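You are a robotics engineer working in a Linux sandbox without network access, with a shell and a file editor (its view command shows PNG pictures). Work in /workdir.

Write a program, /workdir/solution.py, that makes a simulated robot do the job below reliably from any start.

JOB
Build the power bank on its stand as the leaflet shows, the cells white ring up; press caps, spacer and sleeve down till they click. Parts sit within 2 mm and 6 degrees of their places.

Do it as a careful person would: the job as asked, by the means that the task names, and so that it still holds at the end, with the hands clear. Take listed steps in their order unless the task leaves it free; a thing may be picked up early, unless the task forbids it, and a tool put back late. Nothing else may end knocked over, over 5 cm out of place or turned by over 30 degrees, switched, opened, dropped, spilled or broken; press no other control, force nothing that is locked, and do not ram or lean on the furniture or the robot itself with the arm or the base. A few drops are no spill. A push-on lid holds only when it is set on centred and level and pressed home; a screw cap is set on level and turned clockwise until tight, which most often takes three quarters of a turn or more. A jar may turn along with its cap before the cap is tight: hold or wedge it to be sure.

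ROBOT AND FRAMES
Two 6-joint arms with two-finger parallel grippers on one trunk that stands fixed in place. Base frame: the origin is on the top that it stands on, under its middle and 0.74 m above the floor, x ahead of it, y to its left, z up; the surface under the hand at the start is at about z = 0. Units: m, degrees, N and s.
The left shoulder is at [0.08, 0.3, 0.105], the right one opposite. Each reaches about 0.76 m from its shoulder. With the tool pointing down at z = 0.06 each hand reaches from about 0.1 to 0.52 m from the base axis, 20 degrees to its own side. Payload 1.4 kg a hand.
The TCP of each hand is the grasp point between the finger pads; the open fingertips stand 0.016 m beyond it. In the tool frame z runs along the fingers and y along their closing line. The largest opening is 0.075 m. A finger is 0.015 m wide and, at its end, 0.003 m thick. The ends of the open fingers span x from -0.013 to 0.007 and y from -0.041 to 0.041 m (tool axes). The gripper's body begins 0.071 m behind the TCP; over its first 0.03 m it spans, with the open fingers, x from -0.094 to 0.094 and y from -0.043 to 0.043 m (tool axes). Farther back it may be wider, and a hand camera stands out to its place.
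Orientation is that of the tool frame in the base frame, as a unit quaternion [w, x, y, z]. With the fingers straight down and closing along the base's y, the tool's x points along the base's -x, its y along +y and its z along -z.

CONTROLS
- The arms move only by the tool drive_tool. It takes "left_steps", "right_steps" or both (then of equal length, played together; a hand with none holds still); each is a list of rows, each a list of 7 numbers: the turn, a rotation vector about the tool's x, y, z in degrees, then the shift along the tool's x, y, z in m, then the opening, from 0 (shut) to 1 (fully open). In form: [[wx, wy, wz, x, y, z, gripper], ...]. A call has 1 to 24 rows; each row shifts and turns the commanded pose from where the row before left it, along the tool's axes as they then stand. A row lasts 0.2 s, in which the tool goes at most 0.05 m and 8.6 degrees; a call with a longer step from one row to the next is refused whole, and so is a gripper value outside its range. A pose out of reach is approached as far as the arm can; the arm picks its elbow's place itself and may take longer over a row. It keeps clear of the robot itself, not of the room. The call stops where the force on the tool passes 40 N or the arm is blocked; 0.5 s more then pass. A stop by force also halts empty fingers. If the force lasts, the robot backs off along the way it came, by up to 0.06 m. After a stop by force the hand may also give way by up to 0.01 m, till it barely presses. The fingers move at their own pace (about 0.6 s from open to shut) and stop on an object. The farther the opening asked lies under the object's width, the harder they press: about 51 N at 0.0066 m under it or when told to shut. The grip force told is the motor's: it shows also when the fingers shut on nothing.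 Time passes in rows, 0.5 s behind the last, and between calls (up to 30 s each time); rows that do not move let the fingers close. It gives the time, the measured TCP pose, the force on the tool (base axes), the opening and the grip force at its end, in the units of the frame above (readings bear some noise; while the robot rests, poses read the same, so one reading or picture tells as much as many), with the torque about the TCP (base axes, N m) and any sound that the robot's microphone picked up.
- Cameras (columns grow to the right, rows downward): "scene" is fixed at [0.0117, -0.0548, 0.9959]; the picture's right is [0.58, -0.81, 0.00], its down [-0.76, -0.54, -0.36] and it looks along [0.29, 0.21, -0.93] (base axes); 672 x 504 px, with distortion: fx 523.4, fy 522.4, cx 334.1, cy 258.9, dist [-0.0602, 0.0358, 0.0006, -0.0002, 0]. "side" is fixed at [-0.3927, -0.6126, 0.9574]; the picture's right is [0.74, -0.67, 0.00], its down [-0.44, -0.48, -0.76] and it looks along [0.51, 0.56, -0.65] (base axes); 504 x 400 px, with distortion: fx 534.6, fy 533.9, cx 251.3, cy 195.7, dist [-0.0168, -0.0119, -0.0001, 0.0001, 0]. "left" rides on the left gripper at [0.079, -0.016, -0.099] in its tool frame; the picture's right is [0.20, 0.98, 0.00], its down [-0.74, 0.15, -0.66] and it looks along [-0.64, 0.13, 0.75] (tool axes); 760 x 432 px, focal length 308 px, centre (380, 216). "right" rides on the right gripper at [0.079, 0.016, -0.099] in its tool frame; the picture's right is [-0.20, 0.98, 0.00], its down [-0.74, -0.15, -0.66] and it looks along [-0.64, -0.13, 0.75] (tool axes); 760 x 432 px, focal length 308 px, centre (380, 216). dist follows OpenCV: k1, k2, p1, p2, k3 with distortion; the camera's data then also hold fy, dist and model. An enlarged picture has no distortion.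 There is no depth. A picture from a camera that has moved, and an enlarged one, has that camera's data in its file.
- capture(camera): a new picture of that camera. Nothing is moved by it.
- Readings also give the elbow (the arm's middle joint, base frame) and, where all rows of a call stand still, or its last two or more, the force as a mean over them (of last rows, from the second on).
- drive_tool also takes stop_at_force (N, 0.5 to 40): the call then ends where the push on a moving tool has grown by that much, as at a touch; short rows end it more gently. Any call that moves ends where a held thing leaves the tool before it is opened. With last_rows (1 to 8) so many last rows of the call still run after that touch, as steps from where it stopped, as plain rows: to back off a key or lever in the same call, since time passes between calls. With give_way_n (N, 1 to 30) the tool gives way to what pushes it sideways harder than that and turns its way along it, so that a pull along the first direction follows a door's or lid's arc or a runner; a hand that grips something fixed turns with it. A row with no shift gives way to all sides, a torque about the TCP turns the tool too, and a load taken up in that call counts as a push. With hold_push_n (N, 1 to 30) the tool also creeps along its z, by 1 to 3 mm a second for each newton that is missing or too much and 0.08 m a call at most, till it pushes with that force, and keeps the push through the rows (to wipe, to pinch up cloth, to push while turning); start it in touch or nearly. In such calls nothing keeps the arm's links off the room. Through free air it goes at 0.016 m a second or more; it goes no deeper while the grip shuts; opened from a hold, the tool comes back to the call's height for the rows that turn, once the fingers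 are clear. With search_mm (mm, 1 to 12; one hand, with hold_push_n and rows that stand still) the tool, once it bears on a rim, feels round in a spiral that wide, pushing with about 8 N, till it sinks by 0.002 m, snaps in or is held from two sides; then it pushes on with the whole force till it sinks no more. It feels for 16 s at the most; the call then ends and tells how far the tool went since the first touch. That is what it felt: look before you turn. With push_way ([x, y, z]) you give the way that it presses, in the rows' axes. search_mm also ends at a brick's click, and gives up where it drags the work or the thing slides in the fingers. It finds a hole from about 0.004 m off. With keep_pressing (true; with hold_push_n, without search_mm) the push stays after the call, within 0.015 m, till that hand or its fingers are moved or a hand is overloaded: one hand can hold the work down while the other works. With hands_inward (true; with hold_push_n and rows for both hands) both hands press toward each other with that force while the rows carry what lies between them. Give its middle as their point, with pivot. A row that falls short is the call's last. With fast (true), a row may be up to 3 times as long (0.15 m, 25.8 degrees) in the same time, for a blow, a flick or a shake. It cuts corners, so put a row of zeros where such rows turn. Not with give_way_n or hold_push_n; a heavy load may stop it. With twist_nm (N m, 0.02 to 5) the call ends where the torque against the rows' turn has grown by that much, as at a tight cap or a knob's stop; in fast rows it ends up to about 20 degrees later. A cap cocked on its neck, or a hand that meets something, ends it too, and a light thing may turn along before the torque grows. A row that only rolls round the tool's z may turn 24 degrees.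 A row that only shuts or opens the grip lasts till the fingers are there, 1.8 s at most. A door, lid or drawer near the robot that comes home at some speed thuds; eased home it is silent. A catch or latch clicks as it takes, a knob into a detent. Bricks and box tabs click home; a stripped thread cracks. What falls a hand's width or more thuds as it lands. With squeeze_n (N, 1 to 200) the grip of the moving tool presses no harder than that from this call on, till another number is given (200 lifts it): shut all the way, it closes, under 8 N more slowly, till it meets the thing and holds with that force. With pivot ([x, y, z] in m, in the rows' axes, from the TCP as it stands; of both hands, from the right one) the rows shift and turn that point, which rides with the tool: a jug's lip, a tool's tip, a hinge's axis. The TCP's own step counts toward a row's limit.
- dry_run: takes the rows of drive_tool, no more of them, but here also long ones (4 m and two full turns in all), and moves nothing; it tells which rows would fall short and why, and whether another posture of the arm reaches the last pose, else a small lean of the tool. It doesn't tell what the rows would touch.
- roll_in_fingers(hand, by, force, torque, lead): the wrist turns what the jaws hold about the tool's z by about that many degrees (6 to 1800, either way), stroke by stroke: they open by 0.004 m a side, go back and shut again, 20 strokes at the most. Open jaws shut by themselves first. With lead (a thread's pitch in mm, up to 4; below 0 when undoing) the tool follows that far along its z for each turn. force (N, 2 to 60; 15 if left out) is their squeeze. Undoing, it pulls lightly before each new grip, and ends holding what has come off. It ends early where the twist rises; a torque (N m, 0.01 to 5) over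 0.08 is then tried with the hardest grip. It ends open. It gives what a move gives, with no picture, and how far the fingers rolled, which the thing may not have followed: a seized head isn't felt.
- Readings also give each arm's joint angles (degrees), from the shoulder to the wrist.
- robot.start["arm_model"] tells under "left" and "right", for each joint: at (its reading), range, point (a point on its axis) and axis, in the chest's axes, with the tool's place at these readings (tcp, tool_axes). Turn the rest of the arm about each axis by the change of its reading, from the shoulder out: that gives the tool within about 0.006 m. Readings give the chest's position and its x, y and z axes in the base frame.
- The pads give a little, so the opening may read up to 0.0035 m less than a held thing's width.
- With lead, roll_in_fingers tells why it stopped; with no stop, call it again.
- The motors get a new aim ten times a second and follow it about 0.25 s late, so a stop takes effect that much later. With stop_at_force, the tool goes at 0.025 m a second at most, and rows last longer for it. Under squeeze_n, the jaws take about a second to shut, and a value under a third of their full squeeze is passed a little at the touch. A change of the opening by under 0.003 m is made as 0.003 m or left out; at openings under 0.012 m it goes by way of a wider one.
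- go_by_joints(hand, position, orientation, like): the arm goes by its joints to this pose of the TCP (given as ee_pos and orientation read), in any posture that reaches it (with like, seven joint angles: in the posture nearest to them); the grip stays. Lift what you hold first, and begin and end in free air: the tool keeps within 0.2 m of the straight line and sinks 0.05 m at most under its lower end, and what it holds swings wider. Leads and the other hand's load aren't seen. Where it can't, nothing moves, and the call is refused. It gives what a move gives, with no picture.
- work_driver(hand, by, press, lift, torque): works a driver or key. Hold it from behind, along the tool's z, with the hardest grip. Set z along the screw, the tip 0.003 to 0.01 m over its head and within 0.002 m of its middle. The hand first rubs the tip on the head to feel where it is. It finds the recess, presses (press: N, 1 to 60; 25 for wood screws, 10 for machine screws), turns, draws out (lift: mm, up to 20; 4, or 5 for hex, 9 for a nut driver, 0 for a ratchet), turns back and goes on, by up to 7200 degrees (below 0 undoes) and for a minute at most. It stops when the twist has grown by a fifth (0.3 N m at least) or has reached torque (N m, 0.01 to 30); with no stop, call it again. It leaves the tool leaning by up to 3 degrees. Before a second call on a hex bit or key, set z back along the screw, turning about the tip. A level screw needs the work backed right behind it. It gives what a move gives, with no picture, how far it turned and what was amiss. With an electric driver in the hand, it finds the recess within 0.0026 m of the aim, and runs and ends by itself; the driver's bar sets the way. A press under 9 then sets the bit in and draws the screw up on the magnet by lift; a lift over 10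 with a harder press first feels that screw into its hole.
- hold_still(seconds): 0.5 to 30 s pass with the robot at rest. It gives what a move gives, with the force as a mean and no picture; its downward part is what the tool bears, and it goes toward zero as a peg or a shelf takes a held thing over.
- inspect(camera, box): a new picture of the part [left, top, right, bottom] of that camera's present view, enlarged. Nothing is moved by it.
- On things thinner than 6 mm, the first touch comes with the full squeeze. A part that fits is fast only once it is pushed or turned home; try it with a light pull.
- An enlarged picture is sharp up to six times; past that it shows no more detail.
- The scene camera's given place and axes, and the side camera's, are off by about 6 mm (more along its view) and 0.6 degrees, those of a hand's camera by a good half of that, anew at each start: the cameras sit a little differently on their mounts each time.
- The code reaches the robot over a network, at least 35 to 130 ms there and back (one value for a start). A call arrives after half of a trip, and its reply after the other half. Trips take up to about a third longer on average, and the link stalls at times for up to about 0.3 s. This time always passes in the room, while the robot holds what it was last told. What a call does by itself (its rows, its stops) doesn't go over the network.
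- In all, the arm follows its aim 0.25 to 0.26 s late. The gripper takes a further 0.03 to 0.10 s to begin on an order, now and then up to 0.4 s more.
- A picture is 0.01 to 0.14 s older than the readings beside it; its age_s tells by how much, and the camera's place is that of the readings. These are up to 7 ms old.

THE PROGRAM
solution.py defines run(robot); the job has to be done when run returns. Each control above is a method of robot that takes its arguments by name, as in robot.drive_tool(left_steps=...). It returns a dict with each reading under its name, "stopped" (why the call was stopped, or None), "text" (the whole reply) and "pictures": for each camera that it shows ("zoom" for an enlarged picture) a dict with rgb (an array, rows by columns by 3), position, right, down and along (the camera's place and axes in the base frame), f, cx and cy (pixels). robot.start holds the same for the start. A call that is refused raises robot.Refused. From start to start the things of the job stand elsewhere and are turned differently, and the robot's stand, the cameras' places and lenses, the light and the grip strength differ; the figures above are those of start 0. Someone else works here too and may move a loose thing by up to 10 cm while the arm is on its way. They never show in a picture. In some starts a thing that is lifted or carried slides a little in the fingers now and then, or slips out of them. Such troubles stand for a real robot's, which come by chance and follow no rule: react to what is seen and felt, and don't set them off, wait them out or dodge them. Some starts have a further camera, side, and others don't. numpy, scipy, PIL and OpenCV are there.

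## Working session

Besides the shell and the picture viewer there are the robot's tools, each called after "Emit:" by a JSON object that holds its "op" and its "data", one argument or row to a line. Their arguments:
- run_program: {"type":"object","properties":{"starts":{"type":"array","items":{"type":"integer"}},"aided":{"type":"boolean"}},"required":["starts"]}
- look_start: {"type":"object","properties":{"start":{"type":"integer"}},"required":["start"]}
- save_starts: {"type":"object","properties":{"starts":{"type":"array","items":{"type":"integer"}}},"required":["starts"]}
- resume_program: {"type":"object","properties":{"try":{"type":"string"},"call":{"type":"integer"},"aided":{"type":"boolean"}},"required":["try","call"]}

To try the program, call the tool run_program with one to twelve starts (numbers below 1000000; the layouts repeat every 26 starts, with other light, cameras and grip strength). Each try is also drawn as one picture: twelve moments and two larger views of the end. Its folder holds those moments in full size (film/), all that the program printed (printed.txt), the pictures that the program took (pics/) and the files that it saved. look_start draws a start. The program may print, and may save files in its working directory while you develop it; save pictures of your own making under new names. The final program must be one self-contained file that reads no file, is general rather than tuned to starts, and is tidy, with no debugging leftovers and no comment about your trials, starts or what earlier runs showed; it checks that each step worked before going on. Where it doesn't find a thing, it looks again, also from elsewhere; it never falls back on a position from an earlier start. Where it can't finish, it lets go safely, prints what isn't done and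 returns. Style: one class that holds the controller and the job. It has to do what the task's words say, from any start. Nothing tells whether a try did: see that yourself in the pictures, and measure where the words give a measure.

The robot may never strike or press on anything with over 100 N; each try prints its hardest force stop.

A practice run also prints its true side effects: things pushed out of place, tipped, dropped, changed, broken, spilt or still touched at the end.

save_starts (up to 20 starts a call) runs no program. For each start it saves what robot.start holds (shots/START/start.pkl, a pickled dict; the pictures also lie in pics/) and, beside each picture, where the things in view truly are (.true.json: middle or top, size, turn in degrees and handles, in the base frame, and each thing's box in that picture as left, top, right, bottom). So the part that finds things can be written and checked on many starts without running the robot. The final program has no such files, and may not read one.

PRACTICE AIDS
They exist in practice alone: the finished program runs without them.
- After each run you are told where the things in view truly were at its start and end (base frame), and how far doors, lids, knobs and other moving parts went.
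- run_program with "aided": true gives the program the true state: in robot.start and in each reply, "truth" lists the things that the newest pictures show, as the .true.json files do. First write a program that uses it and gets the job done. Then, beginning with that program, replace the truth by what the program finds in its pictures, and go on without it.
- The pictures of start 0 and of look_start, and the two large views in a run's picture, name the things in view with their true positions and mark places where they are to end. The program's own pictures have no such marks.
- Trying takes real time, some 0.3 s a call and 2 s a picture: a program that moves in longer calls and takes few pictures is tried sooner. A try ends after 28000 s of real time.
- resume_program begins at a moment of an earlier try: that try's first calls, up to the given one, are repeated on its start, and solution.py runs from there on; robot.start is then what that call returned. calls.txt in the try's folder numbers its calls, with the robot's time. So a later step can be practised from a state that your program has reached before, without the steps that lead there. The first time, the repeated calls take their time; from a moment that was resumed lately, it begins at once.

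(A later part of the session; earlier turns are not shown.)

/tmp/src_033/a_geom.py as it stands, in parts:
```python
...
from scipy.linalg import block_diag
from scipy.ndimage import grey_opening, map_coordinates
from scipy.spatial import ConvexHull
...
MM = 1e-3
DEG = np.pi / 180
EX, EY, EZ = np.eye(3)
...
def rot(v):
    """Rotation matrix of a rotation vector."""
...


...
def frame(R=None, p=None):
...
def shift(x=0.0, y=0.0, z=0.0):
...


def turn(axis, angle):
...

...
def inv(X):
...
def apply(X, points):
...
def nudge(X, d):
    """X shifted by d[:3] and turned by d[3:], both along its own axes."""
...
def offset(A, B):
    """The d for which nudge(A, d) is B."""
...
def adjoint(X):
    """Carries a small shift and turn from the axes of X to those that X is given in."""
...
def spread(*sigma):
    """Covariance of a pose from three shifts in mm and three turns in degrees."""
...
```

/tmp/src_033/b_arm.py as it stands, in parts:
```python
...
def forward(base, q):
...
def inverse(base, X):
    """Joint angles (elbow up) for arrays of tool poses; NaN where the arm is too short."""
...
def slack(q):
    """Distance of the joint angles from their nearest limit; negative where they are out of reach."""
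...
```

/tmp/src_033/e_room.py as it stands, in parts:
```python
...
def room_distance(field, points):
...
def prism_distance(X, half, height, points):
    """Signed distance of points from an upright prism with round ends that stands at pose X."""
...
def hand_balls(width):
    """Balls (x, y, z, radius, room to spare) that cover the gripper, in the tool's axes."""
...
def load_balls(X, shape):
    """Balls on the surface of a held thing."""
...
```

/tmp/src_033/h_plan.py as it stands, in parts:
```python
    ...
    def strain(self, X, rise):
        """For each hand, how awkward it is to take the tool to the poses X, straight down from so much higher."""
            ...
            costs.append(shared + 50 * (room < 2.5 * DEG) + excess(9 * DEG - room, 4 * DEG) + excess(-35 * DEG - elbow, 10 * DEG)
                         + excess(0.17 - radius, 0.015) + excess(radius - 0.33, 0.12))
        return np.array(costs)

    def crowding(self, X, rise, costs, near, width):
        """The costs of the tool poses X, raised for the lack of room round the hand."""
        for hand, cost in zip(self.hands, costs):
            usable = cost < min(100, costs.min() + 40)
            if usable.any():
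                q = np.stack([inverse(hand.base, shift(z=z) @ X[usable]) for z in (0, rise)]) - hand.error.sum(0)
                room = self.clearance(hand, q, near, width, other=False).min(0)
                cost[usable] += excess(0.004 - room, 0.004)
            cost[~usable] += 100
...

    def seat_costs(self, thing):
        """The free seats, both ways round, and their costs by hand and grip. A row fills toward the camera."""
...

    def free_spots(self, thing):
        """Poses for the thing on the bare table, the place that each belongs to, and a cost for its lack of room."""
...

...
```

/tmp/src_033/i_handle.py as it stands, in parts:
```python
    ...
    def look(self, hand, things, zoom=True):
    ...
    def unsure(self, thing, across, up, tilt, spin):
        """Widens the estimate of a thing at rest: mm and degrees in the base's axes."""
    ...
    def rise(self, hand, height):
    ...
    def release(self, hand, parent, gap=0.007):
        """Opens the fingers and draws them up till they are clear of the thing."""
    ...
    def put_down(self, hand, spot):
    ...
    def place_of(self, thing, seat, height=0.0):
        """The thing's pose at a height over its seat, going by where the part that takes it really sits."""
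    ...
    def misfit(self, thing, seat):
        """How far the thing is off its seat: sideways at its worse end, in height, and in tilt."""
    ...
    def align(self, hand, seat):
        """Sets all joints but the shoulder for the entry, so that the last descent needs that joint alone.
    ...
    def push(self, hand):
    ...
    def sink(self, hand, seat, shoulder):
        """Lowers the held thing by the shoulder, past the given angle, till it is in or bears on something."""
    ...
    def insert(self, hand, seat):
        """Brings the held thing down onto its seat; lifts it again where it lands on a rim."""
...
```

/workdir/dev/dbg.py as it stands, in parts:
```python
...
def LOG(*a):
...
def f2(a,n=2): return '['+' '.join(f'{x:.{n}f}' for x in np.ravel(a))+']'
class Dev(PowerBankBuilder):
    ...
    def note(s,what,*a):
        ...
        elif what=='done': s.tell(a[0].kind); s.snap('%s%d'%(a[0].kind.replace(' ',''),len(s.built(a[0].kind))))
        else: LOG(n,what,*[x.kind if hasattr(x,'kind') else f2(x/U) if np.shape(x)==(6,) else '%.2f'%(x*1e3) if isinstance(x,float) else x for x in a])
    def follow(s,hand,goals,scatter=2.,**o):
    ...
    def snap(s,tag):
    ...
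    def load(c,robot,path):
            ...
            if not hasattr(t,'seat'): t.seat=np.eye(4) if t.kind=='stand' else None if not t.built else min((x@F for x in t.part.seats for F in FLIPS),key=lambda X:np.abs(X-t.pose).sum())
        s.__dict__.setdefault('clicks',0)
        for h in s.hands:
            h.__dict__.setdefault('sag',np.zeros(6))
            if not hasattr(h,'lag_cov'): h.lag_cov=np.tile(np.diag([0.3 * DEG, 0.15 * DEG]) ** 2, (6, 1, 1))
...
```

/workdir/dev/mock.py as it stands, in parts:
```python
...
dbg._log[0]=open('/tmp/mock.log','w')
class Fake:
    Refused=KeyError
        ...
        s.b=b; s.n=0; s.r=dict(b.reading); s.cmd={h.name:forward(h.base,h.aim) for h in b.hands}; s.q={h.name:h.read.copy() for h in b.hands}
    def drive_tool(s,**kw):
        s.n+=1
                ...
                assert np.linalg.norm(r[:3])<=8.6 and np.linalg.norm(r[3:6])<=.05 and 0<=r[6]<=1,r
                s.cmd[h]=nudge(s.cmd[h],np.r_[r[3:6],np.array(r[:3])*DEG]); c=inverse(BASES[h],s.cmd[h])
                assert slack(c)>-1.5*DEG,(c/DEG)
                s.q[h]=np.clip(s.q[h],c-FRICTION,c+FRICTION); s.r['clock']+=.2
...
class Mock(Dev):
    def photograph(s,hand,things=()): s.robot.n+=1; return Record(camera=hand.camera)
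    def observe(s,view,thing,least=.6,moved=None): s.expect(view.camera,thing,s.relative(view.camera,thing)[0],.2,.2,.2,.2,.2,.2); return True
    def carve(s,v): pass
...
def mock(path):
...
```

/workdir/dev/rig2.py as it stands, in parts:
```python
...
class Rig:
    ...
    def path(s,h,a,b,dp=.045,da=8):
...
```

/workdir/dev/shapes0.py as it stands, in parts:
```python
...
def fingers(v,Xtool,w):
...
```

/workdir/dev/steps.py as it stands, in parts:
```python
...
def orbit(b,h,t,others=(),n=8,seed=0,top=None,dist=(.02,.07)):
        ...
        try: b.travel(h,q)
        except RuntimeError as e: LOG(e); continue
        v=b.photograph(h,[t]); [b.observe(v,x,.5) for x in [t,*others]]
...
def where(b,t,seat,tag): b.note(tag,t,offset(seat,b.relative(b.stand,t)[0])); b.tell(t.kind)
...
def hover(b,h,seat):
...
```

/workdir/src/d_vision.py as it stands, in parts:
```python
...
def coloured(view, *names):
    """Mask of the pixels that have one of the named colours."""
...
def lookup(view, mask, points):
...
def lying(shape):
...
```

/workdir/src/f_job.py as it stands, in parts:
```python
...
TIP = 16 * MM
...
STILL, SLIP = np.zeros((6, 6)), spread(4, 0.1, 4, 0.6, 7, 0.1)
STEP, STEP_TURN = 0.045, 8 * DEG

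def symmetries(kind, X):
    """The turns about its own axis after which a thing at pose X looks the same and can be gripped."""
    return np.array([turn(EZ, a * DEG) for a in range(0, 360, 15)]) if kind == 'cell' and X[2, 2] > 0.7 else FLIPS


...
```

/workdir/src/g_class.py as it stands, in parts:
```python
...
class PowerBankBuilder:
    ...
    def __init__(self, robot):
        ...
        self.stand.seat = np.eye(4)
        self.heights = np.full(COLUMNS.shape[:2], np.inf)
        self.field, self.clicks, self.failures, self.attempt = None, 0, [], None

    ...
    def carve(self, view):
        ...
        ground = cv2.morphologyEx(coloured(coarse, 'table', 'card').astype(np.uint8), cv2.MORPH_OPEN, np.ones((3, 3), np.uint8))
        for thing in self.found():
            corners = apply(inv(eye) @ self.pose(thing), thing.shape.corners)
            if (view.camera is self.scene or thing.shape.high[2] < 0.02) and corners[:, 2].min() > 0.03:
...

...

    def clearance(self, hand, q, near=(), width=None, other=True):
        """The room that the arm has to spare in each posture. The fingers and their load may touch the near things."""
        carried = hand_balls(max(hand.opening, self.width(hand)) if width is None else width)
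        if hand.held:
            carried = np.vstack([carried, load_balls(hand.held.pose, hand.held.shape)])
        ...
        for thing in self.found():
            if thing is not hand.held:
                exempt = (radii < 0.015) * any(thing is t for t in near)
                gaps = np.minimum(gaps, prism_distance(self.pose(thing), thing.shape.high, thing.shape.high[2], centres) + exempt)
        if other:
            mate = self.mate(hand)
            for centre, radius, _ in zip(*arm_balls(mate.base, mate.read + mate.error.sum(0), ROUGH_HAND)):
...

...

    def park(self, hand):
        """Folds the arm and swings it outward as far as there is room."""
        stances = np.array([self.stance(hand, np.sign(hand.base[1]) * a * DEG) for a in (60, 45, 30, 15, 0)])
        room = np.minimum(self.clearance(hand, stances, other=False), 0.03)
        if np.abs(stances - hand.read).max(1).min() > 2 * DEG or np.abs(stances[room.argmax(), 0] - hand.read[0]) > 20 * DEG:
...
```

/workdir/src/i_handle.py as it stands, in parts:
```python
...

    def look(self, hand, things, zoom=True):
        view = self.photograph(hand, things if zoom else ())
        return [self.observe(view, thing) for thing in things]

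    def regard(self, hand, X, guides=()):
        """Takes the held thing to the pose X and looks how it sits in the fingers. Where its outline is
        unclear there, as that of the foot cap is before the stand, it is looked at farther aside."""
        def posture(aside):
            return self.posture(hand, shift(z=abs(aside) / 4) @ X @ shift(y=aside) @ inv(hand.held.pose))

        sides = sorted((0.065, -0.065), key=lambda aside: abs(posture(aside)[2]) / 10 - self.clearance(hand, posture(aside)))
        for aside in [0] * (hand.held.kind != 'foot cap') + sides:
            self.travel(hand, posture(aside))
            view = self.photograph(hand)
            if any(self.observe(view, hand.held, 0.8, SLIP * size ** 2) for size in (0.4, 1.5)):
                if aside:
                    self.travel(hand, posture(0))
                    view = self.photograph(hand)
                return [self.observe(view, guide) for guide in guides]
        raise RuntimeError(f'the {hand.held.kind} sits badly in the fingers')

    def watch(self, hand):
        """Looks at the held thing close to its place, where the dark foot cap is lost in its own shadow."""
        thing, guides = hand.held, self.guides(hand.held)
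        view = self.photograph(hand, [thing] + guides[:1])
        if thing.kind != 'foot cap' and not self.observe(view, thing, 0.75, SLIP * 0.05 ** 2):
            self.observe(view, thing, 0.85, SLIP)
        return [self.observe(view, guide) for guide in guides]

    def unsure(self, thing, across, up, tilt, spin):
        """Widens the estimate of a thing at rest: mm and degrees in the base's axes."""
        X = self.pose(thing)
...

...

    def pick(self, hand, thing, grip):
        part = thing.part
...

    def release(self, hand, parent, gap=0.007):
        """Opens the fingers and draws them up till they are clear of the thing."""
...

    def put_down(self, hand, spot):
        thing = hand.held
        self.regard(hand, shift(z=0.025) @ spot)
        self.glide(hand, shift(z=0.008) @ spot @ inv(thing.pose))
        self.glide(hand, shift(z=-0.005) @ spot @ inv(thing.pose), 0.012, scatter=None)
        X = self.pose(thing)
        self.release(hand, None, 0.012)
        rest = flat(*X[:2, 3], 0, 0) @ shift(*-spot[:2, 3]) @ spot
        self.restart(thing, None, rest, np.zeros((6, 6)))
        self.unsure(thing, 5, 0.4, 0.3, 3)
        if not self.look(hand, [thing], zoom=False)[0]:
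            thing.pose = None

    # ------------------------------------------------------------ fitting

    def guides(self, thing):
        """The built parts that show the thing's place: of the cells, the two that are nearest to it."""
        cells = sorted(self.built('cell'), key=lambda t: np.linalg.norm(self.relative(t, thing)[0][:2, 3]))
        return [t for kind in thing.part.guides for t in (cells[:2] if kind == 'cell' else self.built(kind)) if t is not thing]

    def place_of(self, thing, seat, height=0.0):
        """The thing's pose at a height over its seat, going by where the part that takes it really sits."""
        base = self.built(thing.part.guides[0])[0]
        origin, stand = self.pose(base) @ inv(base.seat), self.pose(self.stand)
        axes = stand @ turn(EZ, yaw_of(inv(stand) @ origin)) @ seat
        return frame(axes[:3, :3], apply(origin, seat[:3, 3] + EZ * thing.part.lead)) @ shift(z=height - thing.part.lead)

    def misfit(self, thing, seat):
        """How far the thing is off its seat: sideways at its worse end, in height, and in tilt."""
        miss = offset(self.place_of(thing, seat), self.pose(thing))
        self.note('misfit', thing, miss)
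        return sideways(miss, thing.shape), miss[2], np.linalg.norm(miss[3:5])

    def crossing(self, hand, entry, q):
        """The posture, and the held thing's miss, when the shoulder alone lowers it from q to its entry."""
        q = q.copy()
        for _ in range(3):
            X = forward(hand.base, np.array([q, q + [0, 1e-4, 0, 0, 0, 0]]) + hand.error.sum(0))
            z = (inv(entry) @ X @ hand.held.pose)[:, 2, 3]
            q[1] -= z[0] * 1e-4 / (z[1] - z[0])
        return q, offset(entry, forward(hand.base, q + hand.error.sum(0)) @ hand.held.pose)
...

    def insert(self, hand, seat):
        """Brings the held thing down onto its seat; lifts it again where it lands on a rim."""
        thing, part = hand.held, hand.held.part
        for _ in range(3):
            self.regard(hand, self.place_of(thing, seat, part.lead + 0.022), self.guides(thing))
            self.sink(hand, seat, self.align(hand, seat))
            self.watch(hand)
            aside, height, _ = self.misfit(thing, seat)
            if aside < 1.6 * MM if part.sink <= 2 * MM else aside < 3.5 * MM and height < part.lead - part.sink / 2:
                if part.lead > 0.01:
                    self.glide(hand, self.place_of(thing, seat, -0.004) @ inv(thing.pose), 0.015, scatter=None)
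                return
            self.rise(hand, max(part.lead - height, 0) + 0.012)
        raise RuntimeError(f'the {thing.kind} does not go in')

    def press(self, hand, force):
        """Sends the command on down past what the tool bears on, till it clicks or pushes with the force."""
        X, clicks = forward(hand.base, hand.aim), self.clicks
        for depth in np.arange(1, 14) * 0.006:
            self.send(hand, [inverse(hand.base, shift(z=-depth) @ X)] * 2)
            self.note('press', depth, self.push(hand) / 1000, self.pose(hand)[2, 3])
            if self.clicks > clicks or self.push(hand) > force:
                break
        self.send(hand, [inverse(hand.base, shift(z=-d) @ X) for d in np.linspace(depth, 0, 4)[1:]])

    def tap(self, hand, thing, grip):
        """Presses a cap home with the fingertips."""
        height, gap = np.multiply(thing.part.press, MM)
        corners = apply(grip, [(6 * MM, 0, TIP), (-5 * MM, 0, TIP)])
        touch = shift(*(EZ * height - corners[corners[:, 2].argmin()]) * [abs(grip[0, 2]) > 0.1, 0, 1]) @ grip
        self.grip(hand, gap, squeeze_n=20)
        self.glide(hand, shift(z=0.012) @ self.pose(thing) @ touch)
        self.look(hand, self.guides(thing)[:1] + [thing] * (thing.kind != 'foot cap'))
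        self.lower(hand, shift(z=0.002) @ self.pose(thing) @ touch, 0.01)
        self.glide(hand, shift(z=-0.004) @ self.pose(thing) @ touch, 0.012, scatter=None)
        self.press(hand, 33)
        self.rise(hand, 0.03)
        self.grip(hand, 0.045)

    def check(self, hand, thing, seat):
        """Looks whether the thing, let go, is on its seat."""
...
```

View /workdir/v/a.png

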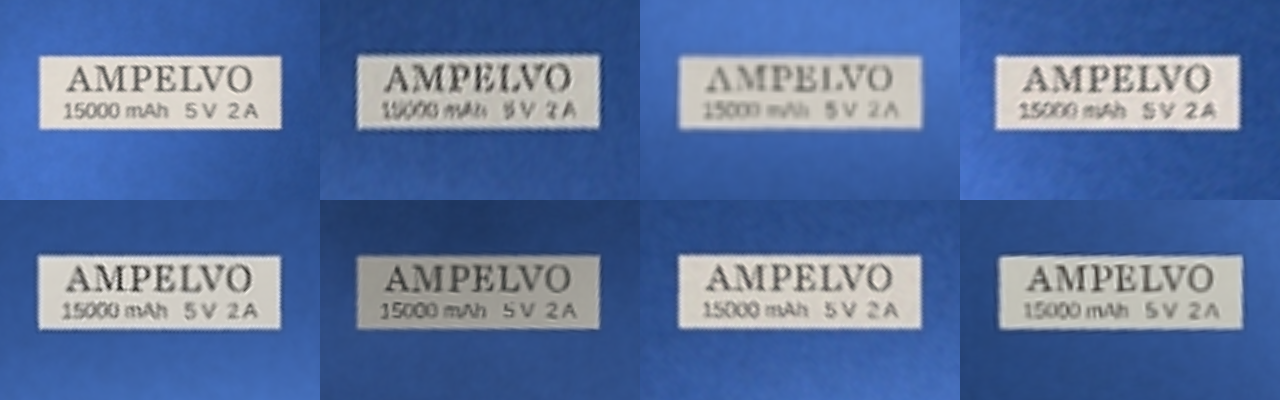

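```bash
cd /workdir; python3 - <<'E'
def sub(p,a,b):
    s=open(p).read(); assert s.count(a)==1,(p,a,s.count(a)); open(p,'w').write(s.replace(a,b))
h='src/h_plan.py'
sub(h,'''                         + excess(0.17 - radius, 0.015) + excess(radius - 0.33, 0.12))
''','''                         + excess(0.17 - radius, 0.015) + excess(radius - 0.33, 0.12))
            for Y in (Y for name, Y in self.failures if name == hand.name):
                costs[-1] += 4 * np.exp(-np.sum(((X - Y) / [0.3, 0.3, 0.3, 0.03]) ** 2, (-1, -2)))
''')
s=open(h).read()
a=s.index('    def free_spots('); 
s=s[:a]+'''    def free_spots(self, thing, rests):
        """Poses for the thing on the bare table, the place that each belongs to, and a cost for its lack of room."""
        points = FEET[::5, ::5].reshape(-1, 3)
        points = points[(points[:, 0] > 0.1) & (points[:, 0] < 0.44) & (np.abs(points[:, 1] - 0.12) < 0.45)]
        places = np.array([shift(*point) @ rest for point in points for rest in rests])
        outline = load_balls(np.eye(4), thing.shape)[:, :3] @ np.swapaxes(places[:, :3, :3], 1, 2) + places[:, None, :3, 3]
        outline[..., 2] = 0.005
        room = room_distance(self.room(), outline)
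        for X, radius, _ in FIXTURES:
            room = np.minimum(room, prism_distance(X, (radius, radius), 1, outline) - 0.02)
        for other in self.found():
            if other is not thing:
                margin = 0.01 * (other.shape.high[2] > 0.05 or other is self.stand)
                room = np.minimum(room, prism_distance(self.pose(other), other.shape.high, other.shape.high[2], outline) - margin)
        room = np.minimum(room, self.bare[tuple(np.moveaxis(np.rint((outline[..., :2] - BENCH[0]) / GRID).astype(int), -1, 0))]).min(1)
        poses = [(k, places[k] @ T) for k in np.flatnonzero(room > 0.012) for T in symmetries(thing.kind, places[k])]
        if not poses:
            raise Trouble(f'there is no room to set the {thing.kind} down')
        owners = np.array([k for k, _ in poses], int)
        return np.array([X for _, X in poses]), owners, excess(0.04 - room[owners], 0.012)

    def plan(self, thing):
        """The next leg of a thing's way: hand, turn of its axes, grip, and the seat or the spot where it ends."""
        part, turns = thing.part, symmetries(thing.kind, self.pose(thing))
        X = self.pose(thing) @ turns[:, None] @ part.grips
        near = [thing] + self.built() * (thing.parent is self.stand)
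        picks = self.crowding(X, 0.025, self.strain(X, 0.025), near, part.width + 0.014)
        seats, sets = self.seat_costs(thing)
        direct = onward = sets.min(1)
        if (picks.min(1) + direct).min() > 8 and part.grips[:, 2, 3].max() > TIP + 2 * MM:
            spots, relays = self.relays(thing, part.grips, picks.min(1), direct)
            onward = np.minimum(direct, relays.min(1))
        total = picks.min(1) + onward
        h, k = np.unravel_index(total.argmin(), total.shape)
        return Record(thing=thing, hand=self.hands[h], turn=turns[picks[h, :, k].argmin()], grip=part.grips[k], cost=total.min(),
                      seat=seats[sets[h, :, k].argmin()], spot=spots[relays[h, :, k].argmin()] if onward[h, k] < direct[h, k] else None)

    def relays(self, thing, grips, picks, direct):
        """Spots at which the thing may change hands or grips, up to twice, and the cost from there on by hand
        and grip. The room round the hand is only worked out for the places that would be chosen."""
        rests = [turn(EZ, a * DEG) for a in range(0, 180, 30)]
        if thing.kind == 'cell':
            rests = rests[:1] + [turn(EZ, a * DEG) @ lying(thing.shape) for a in range(0, 360, 30) if thing.pose[2, 2] < 0.7]
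        spots, owners, tight = self.free_spots(thing, rests)
        X = spots[:, None] @ grips
        costs, checked = self.strain(X, 0.025), set()
        for _ in range(25):
            onward = direct
            for _ in range(2):
                resting = np.full(owners.max() + 1, np.inf)
                np.minimum.at(resting, owners, (costs + onward[:, None]).min((0, 2)))
                relays = costs + (resting[owners] + tight + 6)[:, None]
                onward = np.minimum(direct, relays.min(1))
            place = owners[(relays + picks[:, None]).min((0, 2)).argmin()]
            if place in checked:
                break
            checked.add(place)
            here = owners == place
            costs[:, here] = self.crowding(X[here], 0.025, costs[:, here], [thing], thing.part.width + 0.014)
        return spots, relays

    def resting_spot(self, hand):
        """Where to stand the held thing so that it can be fetched again."""
        thing, h = hand.held, hand is self.hands[1]
        grips = np.vstack([thing.part.grips, [inv(thing.pose)]])
        picks, direct = np.full((2, 2, len(grips)), np.inf)
        picks[int(h), -1], direct[:, :-1] = 0, self.seat_costs(thing)[1].min(1)
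        spots, relays = self.relays(thing, grips, picks, direct)
        return spots[relays[int(h), :, -1].argmin()]

    def hook_costs(self, sleeve, X):
        """By hand, dip and pinch, the cost of hooking the top end of the sleeve as it lies at pose X."""
        return self.crowding(X @ HOOKS, 0.03, self.strain(X @ HOOKS, 0.06) + HOOK_COSTS, [sleeve], 0.034)

    def turning_spot(self, hand, hooks):
        """Where and by which of the hooks to lay the held sleeve down so that its other end can be hooked."""
        sleeve, h = hand.held, int(hand is self.hands[1])
        spots, _, tight = self.free_spots(sleeve, [turn(EZ, a * DEG) @ lying(sleeve.shape) for a in range(0, 360, 30)])
        there = (self.strain((spots @ END_FOR_END)[:, None] @ HOOKS[1], 0.06) + HOOK_COSTS[1]).min((0, 2))
        here = self.strain(spots[:, None] @ hooks, 0.06) + HOOK_COSTS.min(1)
        options = []
        for k in np.argsort(here[h].min(1) + there + tight)[:16]:
            costs = self.crowding(spots[k] @ hooks, 0.03, here[:, k], [sleeve], 0.034)[h]
            options.append((costs.min() + self.hook_costs(sleeve, spots[k] @ END_FOR_END).min() + tight[k], k, costs.argmin()))
        cost, k, dip = min(options)
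        self.note('turning', spots[k][:3, 3], cost / 1000)
        return spots[k], dip, cost

'''
open(h,'w').write(s)
sub(h,'''        """The costs of the tool poses X, raised for the lack of room round the hand."""
        for hand, cost in zip(self.hands, costs):
            usable = cost < min(100, costs.min() + 40)
            if usable.any():
                q = np.stack([inverse(hand.base, shift(z=z) @ X[usable]) for z in (0, rise)]) - hand.error.sum(0)
                room = self.clearance(hand, q, near, width, other=False).min(0)
''','''        """The costs of the tool poses X, raised for the lack of room round the hand."""
        for hand, cost in zip(self.hands, costs):
            usable = cost < min(100, costs.min() + 40)
            if usable.any():
                q = np.stack([inverse(hand.base, shift(z=z) @ X[usable]) for z in (0, rise)]) - hand.error.sum(0)
                room = self.clearance(hand, q, near, width).min(0)
''')
sub('src/f_job.py',"""    return np.array([turn(EZ, a * DEG) for a in range(0, 360, 15)]) if kind == 'cell' and X[2, 2] > 0.7 else FLIPS""",
"""    if X[2, 2] < 0.7:
        return FLIPS if kind == 'cell' else FLIPS[:1]
    return np.array([turn(EZ, a * DEG) for a in range(0, 360, 15)]) if kind == 'cell' else FLIPS""")
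g='src/g_class.py'
sub(g,'''    def clearance(self, hand, q, near=(), width=None, other=True):
        """The room that the arm has to spare in each posture. The fingers and their load may touch the near things."""
        carried = hand_balls(max(hand.opening, self.width(hand)) if width is None else width)
        if hand.held:''','''    def clearance(self, hand, q, near=(), width=None):
        """The room that the arm has to spare in each posture. The fingers may touch the near things. With
        a width, it is that of the empty hand, so wide open, when the other arm is out of the way."""
        carried = hand_balls(width or max(hand.opening, self.width(hand)))
        if hand.held and not width:''')
sub(g,"""            if thing is not hand.held:
                exempt""","""            if all(thing is not h.held for h in self.hands):
                exempt""")
sub(g,"        if other:\n","        if not width:\n")
sub(g,"self.clearance(hand, stances, other=False)","self.clearance(hand, stances, width=0.075)")
sub(g,"""        self.heights = np.full(COLUMNS.shape[:2], np.inf)
""","""        self.heights, self.cards = np.full(COLUMNS.shape[:2], np.inf), np.zeros(COLUMNS.shape[:2], bool)
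""")
sub(g,"""        for thing in self.found():
            X, height = self.pose(thing)""","""        if view.camera is self.scene:
            self.cards |= lookup(coarse, coloured(coarse, 'card'), apply(inv(eye), FEET))
        for thing in self.found():
            X, height = self.pose(thing)""")
sub(h,"""        room = np.minimum(room, self.bare[tuple(np.moveaxis(np.rint((outline[..., :2] - BENCH[0]) / GRID).astype(int), -1, 0))]).min(1)
""","""        bare = distance_transform_edt(~binary_opening(self.cards, np.ones((3, 3)))) * GRID
        room = np.minimum(room, room_distance(bare[..., None], outline)).min(1)
""")
sub('src/a_geom.py',"import grey_opening, map_coordinates","import binary_opening, distance_transform_edt, grey_opening, map_coordinates")

i='src/i_handle.py'
s=open(i).read()
a=s.index('    def look('); b=s.index('    def unsure(')
s=s[:a]+'''    def look(self, hand, things, zoom=True):
        view = self.photograph(hand.camera, things if zoom else ())
        return [self.observe(view, thing) for thing in things]

    def regard(self, hand, X, asides):
        """Takes the held thing to the pose X, or so far aside of it, and looks how it sits in the fingers."""
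        thing = hand.held
        postures = [self.posture(hand, shift(z=abs(aside) / 4) @ X @ shift(y=aside) @ inv(thing.pose)) for aside in asides]
        for q in sorted(postures, key=lambda q: excess(0.012 - self.clearance(hand, q), 0.004) + np.abs(q - hand.read).sum()):
            self.travel(hand, q)
            if self.observe(self.photograph(hand.camera, [thing]), thing, 0.68, (SLIP * 0.4 ** 2, SLIP * 1.5 ** 2)):
                return
            if self.observe(self.photograph(hand.camera), thing, 0.75, (SLIP * 2.5 ** 2,)):
                return
        raise Trouble(f'the {thing.kind} sits badly in the fingers')

    def watch(self, hand):
        """Looks at the held thing close to its place, where the dark foot cap is lost in its own shadow."""
        thing, guides = hand.held, self.guides(hand.held)
        view = self.photograph(hand.camera, [thing] + guides[:1])
        if thing.kind != 'foot cap':
            self.observe(view, thing, 0.7, (SLIP * 0.05 ** 2, SLIP))
        return [self.observe(view, guide) for guide in guides]

    def lose(self, hand):
        """Notes that the held thing has fallen, and where."""
        thing, hand.held = hand.held, None
        self.note('LOST', thing, self.pose(thing)[:3, 3])
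        thing.pose, thing.fallen = None, True

'''+s[b:]
a=s.index('    def pick('); b=s.index('    def release(')
s=s[:a]+'''    def hover(self, hand, thing, grip, height):
        """Takes the hand to a height over its grip, and makes sure that the thing is still there."""
        self.attempt = (hand.name, self.pose(thing) @ grip)
        self.park(self.mate(hand))
        doubt = np.sqrt(np.trace(self.uncertainty(hand, thing)[:3, :3]))
        self.travel(hand, self.posture(hand, shift(z=height + min(2 * doubt, 0.03)) @ self.pose(thing) @ grip))
        self.unsure(thing, 3, 0.3, 0.2, 3)
        if not self.look(hand, [thing], zoom=False)[0]:
            thing.pose = self.attempt = None
            raise Trouble(f'the {thing.kind} is not where it was')

    def centre(self, hand, thing, above, within):
        """Brings the open fingers to a pose over the thing, evenly on both sides of it."""
        self.move(hand, [self.posture(hand, above())], 0.3)
        self.look(hand, [thing])
        for _ in range(3):
            if abs(offset(above(), self.pose(hand))[1]) < within:
                break
            self.approach(hand, self.posture(hand, above()))

    def pick(self, hand, thing, grip):
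        part = thing.part
        depth = depth_of(self.pose(thing), thing.shape, grip)
        widths = np.minimum(part.width + np.array([0.03, 0.024, 0.019, 0.014]), 0.075)
        q = np.array([self.posture(hand, shift(z=z) @ self.pose(thing) @ grip) for z in (0, 0.015, 0.03)])
        near = [thing] + self.built() * (thing.parent is self.stand)
        hand.opening = max(widths, key=lambda w: min(self.clearance(hand, q, near, w).min(), 0.005) + 0.05 * w)
        self.hover(hand, thing, grip, min(depth, 0.04) + 0.03)
        self.centre(hand, thing, lambda: shift(z=depth + 0.012) @ self.pose(thing) @ grip, 0.2 * (hand.opening - part.width))
        self.lower(hand, self.pose(thing) @ grip, (0.7 if part.thin else 2.5) * MM)
        self.grip(hand, 0, squeeze_n=part.squeeze)
        self.note('width', thing, self.width(hand))
        if abs(self.width(hand) - part.width + 1 * MM) > 3 * MM:
            self.grip(hand, self.width(hand) + 0.012)
            self.rise(hand, depth + 0.02)
            raise Trouble(f'the {thing.kind} was not gripped well')
        slide = offset(inv(grip), self.relative(hand, thing)[0]) * [1, 0, 1, 0, 1, 0]
        thing.home = None if thing.parent is self.stand else self.pose(thing)
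        self.restart(thing, hand, nudge(inv(grip), slide), spread(1, 0.3, 1, 1, 1.5, 0.01 if thing.kind == 'cell' else 0.5))
        hand.held = thing
        self.rise(hand, 0.025)

'''+s[b:]
a=s.index('    def put_down('); b=s.index('    # ------------------------------------------------------------ fitting')
s=s[:a]+'''    def put_down(self, hand, spot):
        thing = hand.held
        self.travel(hand, self.posture(hand, shift(z=0.025) @ spot @ inv(thing.pose)))
        self.observe(self.photograph(hand.camera, [thing]), thing, 0.68, (SLIP * 0.4 ** 2, SLIP * 1.5 ** 2))
        self.glide(hand, shift(z=0.008) @ spot @ inv(thing.pose))
        self.glide(hand, shift(z=-0.005) @ spot @ inv(thing.pose), 0.012, scatter=None)
        X = self.pose(thing)
        self.release(hand, None, 0.012)
        self.settle(hand, thing, shift(*(X - spot)[:2, 3]) @ spot)

    def settle(self, hand, thing, X):
        """Looks where a thing that was let go at the pose X has come to rest."""
        self.restart(thing, None, X, STILL)
        self.unsure(thing, 5, 0.4, 0.3, 3)
        if not self.look(hand, [thing], zoom=False)[0]:
            thing.pose, thing.fallen = None, True
            raise Trouble(f'the {thing.kind} is not where it was set down')

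    def relabel(self, thing, T):
        """Gives the thing other axes in which it has the same shape."""
        self.redefine(thing, thing.parent, thing.pose @ T, adjoint(inv(T)) @ np.eye(len(self.cov))[thing.slot])

    # ------------------------------------------------------------ the lying sleeve

    def hook(self, hand, sleeve, dip, pinch):
        """Slips a finger into the top end of the lying sleeve, pinches its wall and lifts it."""
        grip = HOOKS[dip, pinch]
        hand.opening = BITE * np.tan(DIPS[dip]) + 0.014
        before = shift(z=0.034) @ RIM @ turn(EX, -DIPS[dip]) @ inv(RIM) @ np.eye(4)
        before = frame(p=before[:3, :3] @ EZ * 0.03) @ grip
        self.hover(hand, sleeve, before, 0.03)
        self.centre(hand, sleeve, lambda: self.pose(sleeve) @ before, 0.003)
        self.glide(hand, self.pose(sleeve) @ grip, 0.015)
        self.note('hooked', offset(self.pose(sleeve) @ grip, self.pose(hand)))
        self.grip(hand, 0, squeeze_n=12)
        self.note('width', sleeve, self.width(hand))
        self.glide(hand, shift(z=0.086 * np.sin(DIPS[dip]) + 0.01) @ self.pose(hand), 0.025, scatter=None)
        self.grip(hand, 0, squeeze_n=35)
        self.note('width', sleeve, self.width(hand))
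        self.restart(sleeve, hand, inv(RIM @ PINCHES[pinch]), spread(2, 0.5, 3, 2, 3, 1))
        hand.held, sleeve.home = sleeve, None
        if not self.observe(self.photograph(hand.camera), sleeve, 0.6, (STILL, SLIP)):
            self.grip(hand, hand.opening + 0.03)
            self.lose(hand)
            raise Trouble('the sleeve was not caught')

    def lay_down(self, hand, spot, dip, pinch):
        """Sets the far edge of the pinched sleeve on the table and lowers it about that edge."""
        sleeve, edge = hand.held, shift(y=-hand.held.shape.high[1])

        def tilted(angle):
            return spot @ edge @ turn(EX, -angle) @ inv(edge)

        self.travel(hand, self.posture(hand, shift(z=0.02) @ tilted(DIPS[dip]) @ inv(sleeve.pose)))
        self.glide(hand, shift(z=-0.002) @ tilted(DIPS[dip]) @ inv(sleeve.pose), 0.02, scatter=None)
        self.grip(hand, 0, squeeze_n=5)
        start, rim = self.pose(hand), tilted(DIPS[dip]) @ RIM
        ways = [(tilted(a) @ RIM - rim)[:3, 3] for a in DIPS[dip] * (1 - eased(14))]
        hand.held = None
        self.restart(sleeve, None, spot, STILL)
        hand.opening = BITE * np.tan(DIPS[dip]) + 0.014
        self.follow(hand, [self.posture(hand, frame(p=way) @ start) for way in ways], None)
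        self.glide(hand, frame(p=(tilted(DIPS[dip]) @ EZ.tolist().__add__([0]))[:3] * 0.04) @ self.pose(hand))
        self.settle(hand, sleeve, spot)

    def stand_up(self, sleeve):
        """Sets the lying sleeve upright. Where its top end is hard to get at, it is first laid down the other way round."""
        for hand in self.hands:
            self.park(hand)
        if self.upside_down(sleeve):
            self.relabel(sleeve, END_FOR_END)
        costs = np.array([self.hook_costs(sleeve, self.pose(sleeve) @ T) + extra for T, extra in ((np.eye(4), 0), (END_FOR_END, 12))])
        other_end, h, dip, pinch = np.unravel_index(costs.argmin(), costs.shape)
        self.note('HOOK', other_end, h, dip, pinch, costs.min() / 1000, costs[1 - other_end].min() / 1000)
        hand = self.hands[h]
        if other_end:
            self.relabel(sleeve, END_FOR_END)
        self.hook(hand, sleeve, dip, pinch)
        if other_end:
            spot, dip, _ = self.turning_spot(hand, HOOKS[:, pinch])
            self.lay_down(hand, spot, dip, pinch)
        else:
            self.put_down(hand, self.resting_spot(hand))

'''+s[b:]
a=s.index('    def insert(')
s=s[:a]+'''    def insert(self, hand, seat):
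        """Brings the held thing down onto its seat; lifts it again where it lands on a rim."""
        thing, part = hand.held, hand.held.part
        self.attempt = (hand.name, self.place_of(thing, seat) @ inv(thing.pose))
        for _ in range(3):
            self.regard(hand, self.place_of(thing, seat, part.lead + 0.02), (0.065, -0.065))
            view = self.photograph(hand.camera)
            if not any([self.observe(view, guide, 0.6, (STILL, SHOVE) if guide is self.stand else (STILL,)) for guide in self.guides(thing)]):
                raise Trouble('the stand is not in sight')
            self.sink(hand, seat, self.align(hand, seat))
            self.watch(hand)
            aside, height, _ = self.misfit(thing, seat)
            if aside < 1.6 * MM if part.sink <= 2 * MM else aside < 3.5 * MM and height < part.lead - part.sink / 2:
                if part.lead > 0.01:
                    self.glide(hand, self.place_of(thing, seat, -0.004) @ inv(thing.pose), 0.015, scatter=None)
                return
            self.rise(hand, max(part.lead - height, 0) + 0.015)
        raise Trouble(f'the {thing.kind} does not go in')

    def press(self, hand):
        """Sends the command on down past what the tool bears on, till it clicks or pushes hard enough."""
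        X, clicks = forward(hand.base, hand.aim), self.clicks
        step = np.clip(0.07 * self.reach(hand) ** 2, 0.004, 0.012)
        self.unsure(self.stand, 1, 0, 0, 0.5)
        try:
            for depth in np.arange(1, 15) * step:
                self.send(hand, [inverse(hand.base, shift(z=-depth) @ X)] * 2)
                self.note('press', depth, self.push(hand) / 1000, self.pose(hand)[2, 3])
                if self.clicks > clicks or self.push(hand) > 32:
                    break
            self.send(hand, [inverse(hand.base, shift(z=-d) @ X) for d in np.linspace(depth, 0, 4)[1:]])
        except Trouble:
            if 'force' not in str(self.reading['stopped']):
                raise

    def tap(self, hand, thing, grip, along):
        """Presses a cap home with the fingertips, so far along it from its middle."""
        height, gap = np.multiply(thing.part.press, MM)
        corners = apply(grip, [(6 * MM, 0, TIP), (-5 * MM, 0, TIP)])
        touch = shift(*(EZ * height - corners[corners[:, 2].argmin()]) * [abs(grip[0, 2]) > 0.1, 0, 1] + EX * along) @ grip
        self.grip(hand, gap, squeeze_n=20)
        self.glide(hand, shift(z=0.012) @ self.pose(thing) @ touch)
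        self.look(hand, self.guides(thing)[:1] + [thing] * (thing.kind != 'foot cap'))
        self.lower(hand, shift(z=0.002) @ self.pose(thing) @ touch, 0.01)
        self.glide(hand, shift(z=-0.004) @ self.pose(thing) @ touch, 0.012, scatter=None)
        self.press(hand)
        self.rise(hand, 0.03)
        self.grip(hand, 0.045)

    def check(self, hand, thing, seat):
        """Looks whether the thing, let go, is on its seat. The foot cap doesn't show in the stand's dark pocket."""
        self.restart(thing, self.stand, inv(self.pose(self.stand)) @ self.place_of(thing, seat, 1 * MM), STILL)
        self.unsure(thing, 1.5, 2.5, 2, 1.5)
        if thing.kind == 'foot cap':
            return self.look(hand, [self.stand])[0]
        view = self.photograph(hand.camera, self.guides(thing) + [thing])
        for guide in self.guides(thing):
            self.observe(view, guide)
        if not self.observe(view, thing, 0.6, (STILL, spread(5, 5, 5, 6, 5, 0.01 if thing.kind == 'cell' else 5))):
            thing.pose, thing.fallen = None, True
            raise Trouble(f'the {thing.kind} is not where it was let go')
        aside, height, tilt = self.misfit(thing, seat)
        return aside < 2.5 * MM and height < 3 * MM and tilt < 4 * DEG

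    def fit(self, hand, seat):
        """Fits the held thing. A part that snaps in is home when it has clicked, any other when it is seen to be."""
        thing, part, clicks, grip = hand.held, hand.held.part, self.clicks, inv(hand.held.pose)
        self.insert(hand, seat)
        if part.press == 'held' and self.clicks == clicks:
            self.press(hand)
        self.release(hand, self.stand)
        home = self.clicks > clicks or self.check(hand, thing, seat)
        if part.press:
            for along in (0, 0.3, -0.3) * (home and part.press != 'held'):
                if self.clicks == clicks:
                    self.tap(hand, thing, grip, along * (thing.shape.high[0] - 0.006))
            home = self.clicks > clicks
        self.note('fitted', thing, home, self.clicks - clicks)
        if not home:
            raise Trouble(f'the {thing.kind} is not home')
        thing.seat = seat
        if part.press:
            self.restart(thing, self.stand, seat, spread(0.3, 0.3, 0.3, 0.3, 0.2, 0.3))
        else:
            self.expect(self.stand, thing, seat, 0.6, 0.6, 0.6, 1, 0.5, 0.7)

    # ------------------------------------------------------------ the job

    def loose(self, part):
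        """The loose parts of a kind; where none is known, it is looked for from ever other places."""
        for bearings in LOOKOUTS:
            if things := [t for t in self.found(part.kind) if t.seat is None]:
                return things
            self.look_around(bearings)
        raise Trouble(f'no {part.kind} is in sight')

    def fetch(self, part):
        """Gets a loose part of this kind into a hand that can fit it; gives the hand and the seat."""
        things = self.loose(part)
        for _ in range(6):
            if part.kind == 'sleeve' and self.pose(things[0])[2, 2] < 0.7:
                self.stand_up(things[0])
                continue
            leg = min((self.plan(t) for t in things), key=lambda leg: leg.cost)
            self.note('plan', leg)
            things = [leg.thing]
            self.relabel(leg.thing, leg.turn)
            self.pick(leg.hand, leg.thing, leg.grip)
            if leg.spot is None:
                return leg.hand, leg.seat
            self.put_down(leg.hand, leg.spot)
        raise Trouble(f'the {part.kind} cannot be brought to the stand')

    def look_around(self, bearings):
        for hand, bearing in zip(self.hands, bearings):
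            self.park(hand, bearing)
        self.search([self.kept(self.photograph(hand.camera)) for hand in self.hands] + [self.overview()])

    def recover(self):
        """After a trouble: draws back, sets down what is held and looks for what is missing."""
        self.failures += [self.attempt] * bool(self.attempt)
        self.attempt = None
        for hand in self.hands:
            if hand.held and self.width(hand) < min(hand.held.part.width - 5 * MM, 0.004) and hand.held.home is not None:
                self.lose(hand)
            if self.clearance(hand, hand.read) < 0:
                self.rise(hand, 0.03)
            if hand.held:
                self.put_down(hand, self.resting_spot(hand) if hand.held.home is None else hand.held.home)
        if len(self.found()) < len(self.things):
            self.look_around(LOOKOUTS[0])

    def install(self, part):
        for attempt in range(8):
            try:
                if attempt:
                    self.recover()
                return self.fit(*self.fetch(part))
            except (Trouble, self.robot.Refused) as trouble:
                print(f'{part.kind}: {trouble}')
                self.note('TROUBLE', str(trouble))
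        raise Trouble(f'the {part.kind} could not be fitted')

    def build(self):
        for part in PARTS.values():
            while len(self.built(part.kind)) < len(part.seats):
                self.install(part)
                self.note('done', part)
        for hand in self.hands:
            self.park(hand)

    def note(self, *what):
        pass
'''
s=s.replace('''        before = shift(z=0.034) @ RIM @ turn(EX, -DIPS[dip]) @ inv(RIM) @ np.eye(4)
        before = frame(p=before[:3, :3] @ EZ * 0.03) @ grip
''','''        before = frame(p=rot(-EX * DIPS[dip]) @ EZ * 0.032) @ grip
''').replace("frame(p=(tilted(DIPS[dip]) @ EZ.tolist().__add__([0]))[:3] * 0.04)","frame(p=rim[:3, 2] * 0.045)")
open(i,'w').write(s)
s=open(g).read()
a=s.index('    def park(')
s=s[:a]+'''    def park(self, hand, outward=60):
        """Folds the arm and swings it outward by so many degrees, or as near to that as there is room."""
        stances = np.array([self.stance(hand, np.sign(hand.base[1]) * a * DEG) for a in np.linspace(outward, 0, 5)])
        best = stances[np.minimum(self.clearance(hand, stances, width=0.075), 0.03).argmax()]
        if np.abs(best - hand.read).max() > 3 * DEG:
            self.travel(hand, best)

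'''
open(g,'w').write(s)
sub('src/f_job.py',"STEP, STEP_TURN =","SHOVE = spread(6, 6, 0.1, 0.1, 0.1, 3)\nLOOKOUTS = ((60, 60), (-45, 60), (60, -45), (0, 0), (-80, 30), (30, -80))\nSTEP, STEP_TURN =")
sub('dev/dbg.py',"s.__dict__.setdefault('clicks',0)","""s.__dict__.setdefault('clicks',0); s.__dict__.setdefault('failures',[]); s.__dict__.setdefault('attempt',None); s.__dict__.setdefault('cards',np.zeros(COLUMNS.shape[:2],bool))
        for t in s.things: t.__dict__.setdefault('fallen',False)""")
sub('dev/dbg.py',"h.__dict__.setdefault('sag',np.zeros(6))","h.__dict__.setdefault('anchored',True)")
sub('dev/dbg.py',"f2(x/U) if np.shape(x)==(6,) else","f2(x/U) if np.shape(x)==(6,) else f2(x*1e3,0) if np.shape(x)==(3,) else")
sub('dev/mock.py',"def photograph(s,hand,things=()): s.robot.n+=1; return Record(camera=hand.camera)","def photograph(s,camera,things=()): s.robot.n+=1; return Record(camera=camera)\n    def upside_down(s,t): return s.flipped(t)\n    def press(s,hand): s.clicks+=1")
sub('dev/mock.py',"least=.6,moved=None","least=.6,moves=None")
sub('dev/mock.py',"assert slack(c)>-1.5*DEG,(c/DEG)","if not slack(c)>-1.5*DEG: LOG('OUT OF REACH',f2(c/DEG)); s.r['text']='out of reach'; s.cmd[h]=forward(BASES[h],s.q[h]); return dict(s.r)")
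sub('dev/mock.py',"    def drive_tool(s,**kw):","    def go_by_joints(s,**kw): return dict(s.r,text='')\n    def drive_tool(s,**kw):")
E
grep -n "RuntimeError\|other=False" src/*.py; sed -i 's/except RuntimeError/except Trouble/' /tmp/t.py; export OMP_NUM_THREADS=1; for s in 21 3; do timeout 500 python3 /tmp/t.py $s;  grep -E "PLAN|TROUBLE|OUT|route.* -[0-9]*\.[0-9] \[" /tmp/mock.log | cut -c1-150; done
```

```text
cell: the right arm was stopped: out of reach
cell: the right arm was stopped: out of reach
0 PLAN foot cap [247 474 13] left lean -10 z 19 cost 0.4 seat 0/-1
27 PLAN plate [302 463 13] left lean -10 z 16 cost 0.4 seat 0/-1
45 PLAN spacer [149 91 -0] left lean -10 z 26 cost 0.4 seat 0/-1
61 PLAN cell [367 298 0] left lean 0 z 66 cost 0.0 seat -42/-1
79 PLAN cell [45 71 0] left lean 0 z 66 cost 0.0 seat -21/-1
97 PLAN cell [418 179 0] left lean 0 z 66 cost 0.2 seat 0/-1
115 PLAN cell [87 -78 0] left lean 0 z 66 cost 1.8 seat 21/-1
134 PLAN cell [474 -13 0] right lean 20 z 65 cost 17.6 spot [140 -20 0]
OUT OF REACH [36.23 nan nan nan -2.27 7.01]
144 TROUBLE the right arm was stopped: out of reach
OUT OF REACH [35.78 nan nan nan -1.82 6.57]
147 TROUBLE the right arm was stopped: out of reach
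154 PLAN cell [474 -13 0] right lean 20 z 65 cost 18.4 spot [140 -20 0]
169 PLAN cell [140 -20 0] left lean 0 z 66 cost 7.2 seat 42/-1
185 route left -1.5 [-5 -18 31 16 -18 25 16 -18 25]
196 PLAN bridge [426 287 0] left lean 0 z 20 cost 0.1 seat 0/-1
213 PLAN board [413 440 13] left lean 0 z 15 cost 0.2 seat 0/-1
230 PLAN sleeve [416 17 -1] left lean 10 z 76 cost 4.7 seat 0/-1
248 PLAN top cap [435 159 -0] left lean 0 z 20 cost 0.6 seat 0/-1
274 PLAN dust cap [174 134 0] left lean 0 z 21 cost 0.2 seat -26/-1
298 PLAN dust cap [229 -36 -0] left lean 10 z 21 cost 3.7 seat 26/-1
0 PLAN foot cap [258 243 13] left lean 0 z 19 cost 0.3 seat 0/-1
25 PLAN plate [308 267 13] left lean 0 z 15 cost 0.3 seat 0/-1
42 PLAN spacer [108 6 0] left lean 0 z 26 cost 0.3 seat 0/-1
58 PLAN cell [231 -89 -0] right lean -10 z 66 cost 0.7 seat 42/1
78 PLAN cell [211 -254 0] right lean -10 z 66 cost 2.1 seat 21/1
98 PLAN cell [455 -66 -0] right lean -20 z 65 cost 4.0 seat 0/1
116 PLAN cell [510 -216 -0] right lean 20 z 65 cost 6.6 seat -42/-1
135 PLAN cell [199 -345 0] right lean 10 z 66 cost 7.2 seat -21/-1
155 PLAN bridge [250 127 0] left lean 10 z 20 cost 0.7 seat 0/-1
173 PLAN board [410 315 13] left lean 10 z 15 cost 0.8 seat 0/-1
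190 PLAN sleeve [413 -205 -0] right lean 20 z 48 cost 2.3 seat 0/-1
211 PLAN top cap [120 -162 0] right lean -20 z 20 cost 3.6 seat 0/1
236 PLAN dust cap [231 34 -0] left lean 10 z 21 cost 0.6 seat 26/-1
264 PLAN dust cap [399 -295 0] right lean 20 z 21 cost 2.4 seat -26/-1
```

```bash
cd /workdir; python3 - <<'E'
s=open('dev/mock.py').read()
s=s.replace("class Fake:","import inspect\nexec(inspect.getsource(inverse).replace('def inverse','def inverse2').replace('0.98','0.9999'))\nclass Fake:").replace("c=inverse(BASES","c=inverse2(BASES")
open('dev/mock.py','w').write(s)
E
cat > solution.py <<'E'
import sys; sys.path.insert(0,'/workdir/dev')
from dbg import *
def run(robot):
    b=Dev(robot); b.survey(); b.snap('survey')
    t=b.found('sleeve')[0]
    try:
        for k in range(2):
            if b.pose(t)[2,2]<.7: b.stand_up(t); b.snap('up%d'%k)
    except Trouble as e: print(e)
E
cat > /tmp/sol_full.py <<'E'
import sys; sys.path.insert(0,'/workdir/dev')
from dbg import *
def run(robot):
    b=Dev(robot); b.survey(); b.snap('survey')
    try: b.build()
    except Trouble as e: print(e)
E
```

```text
(no output)
```

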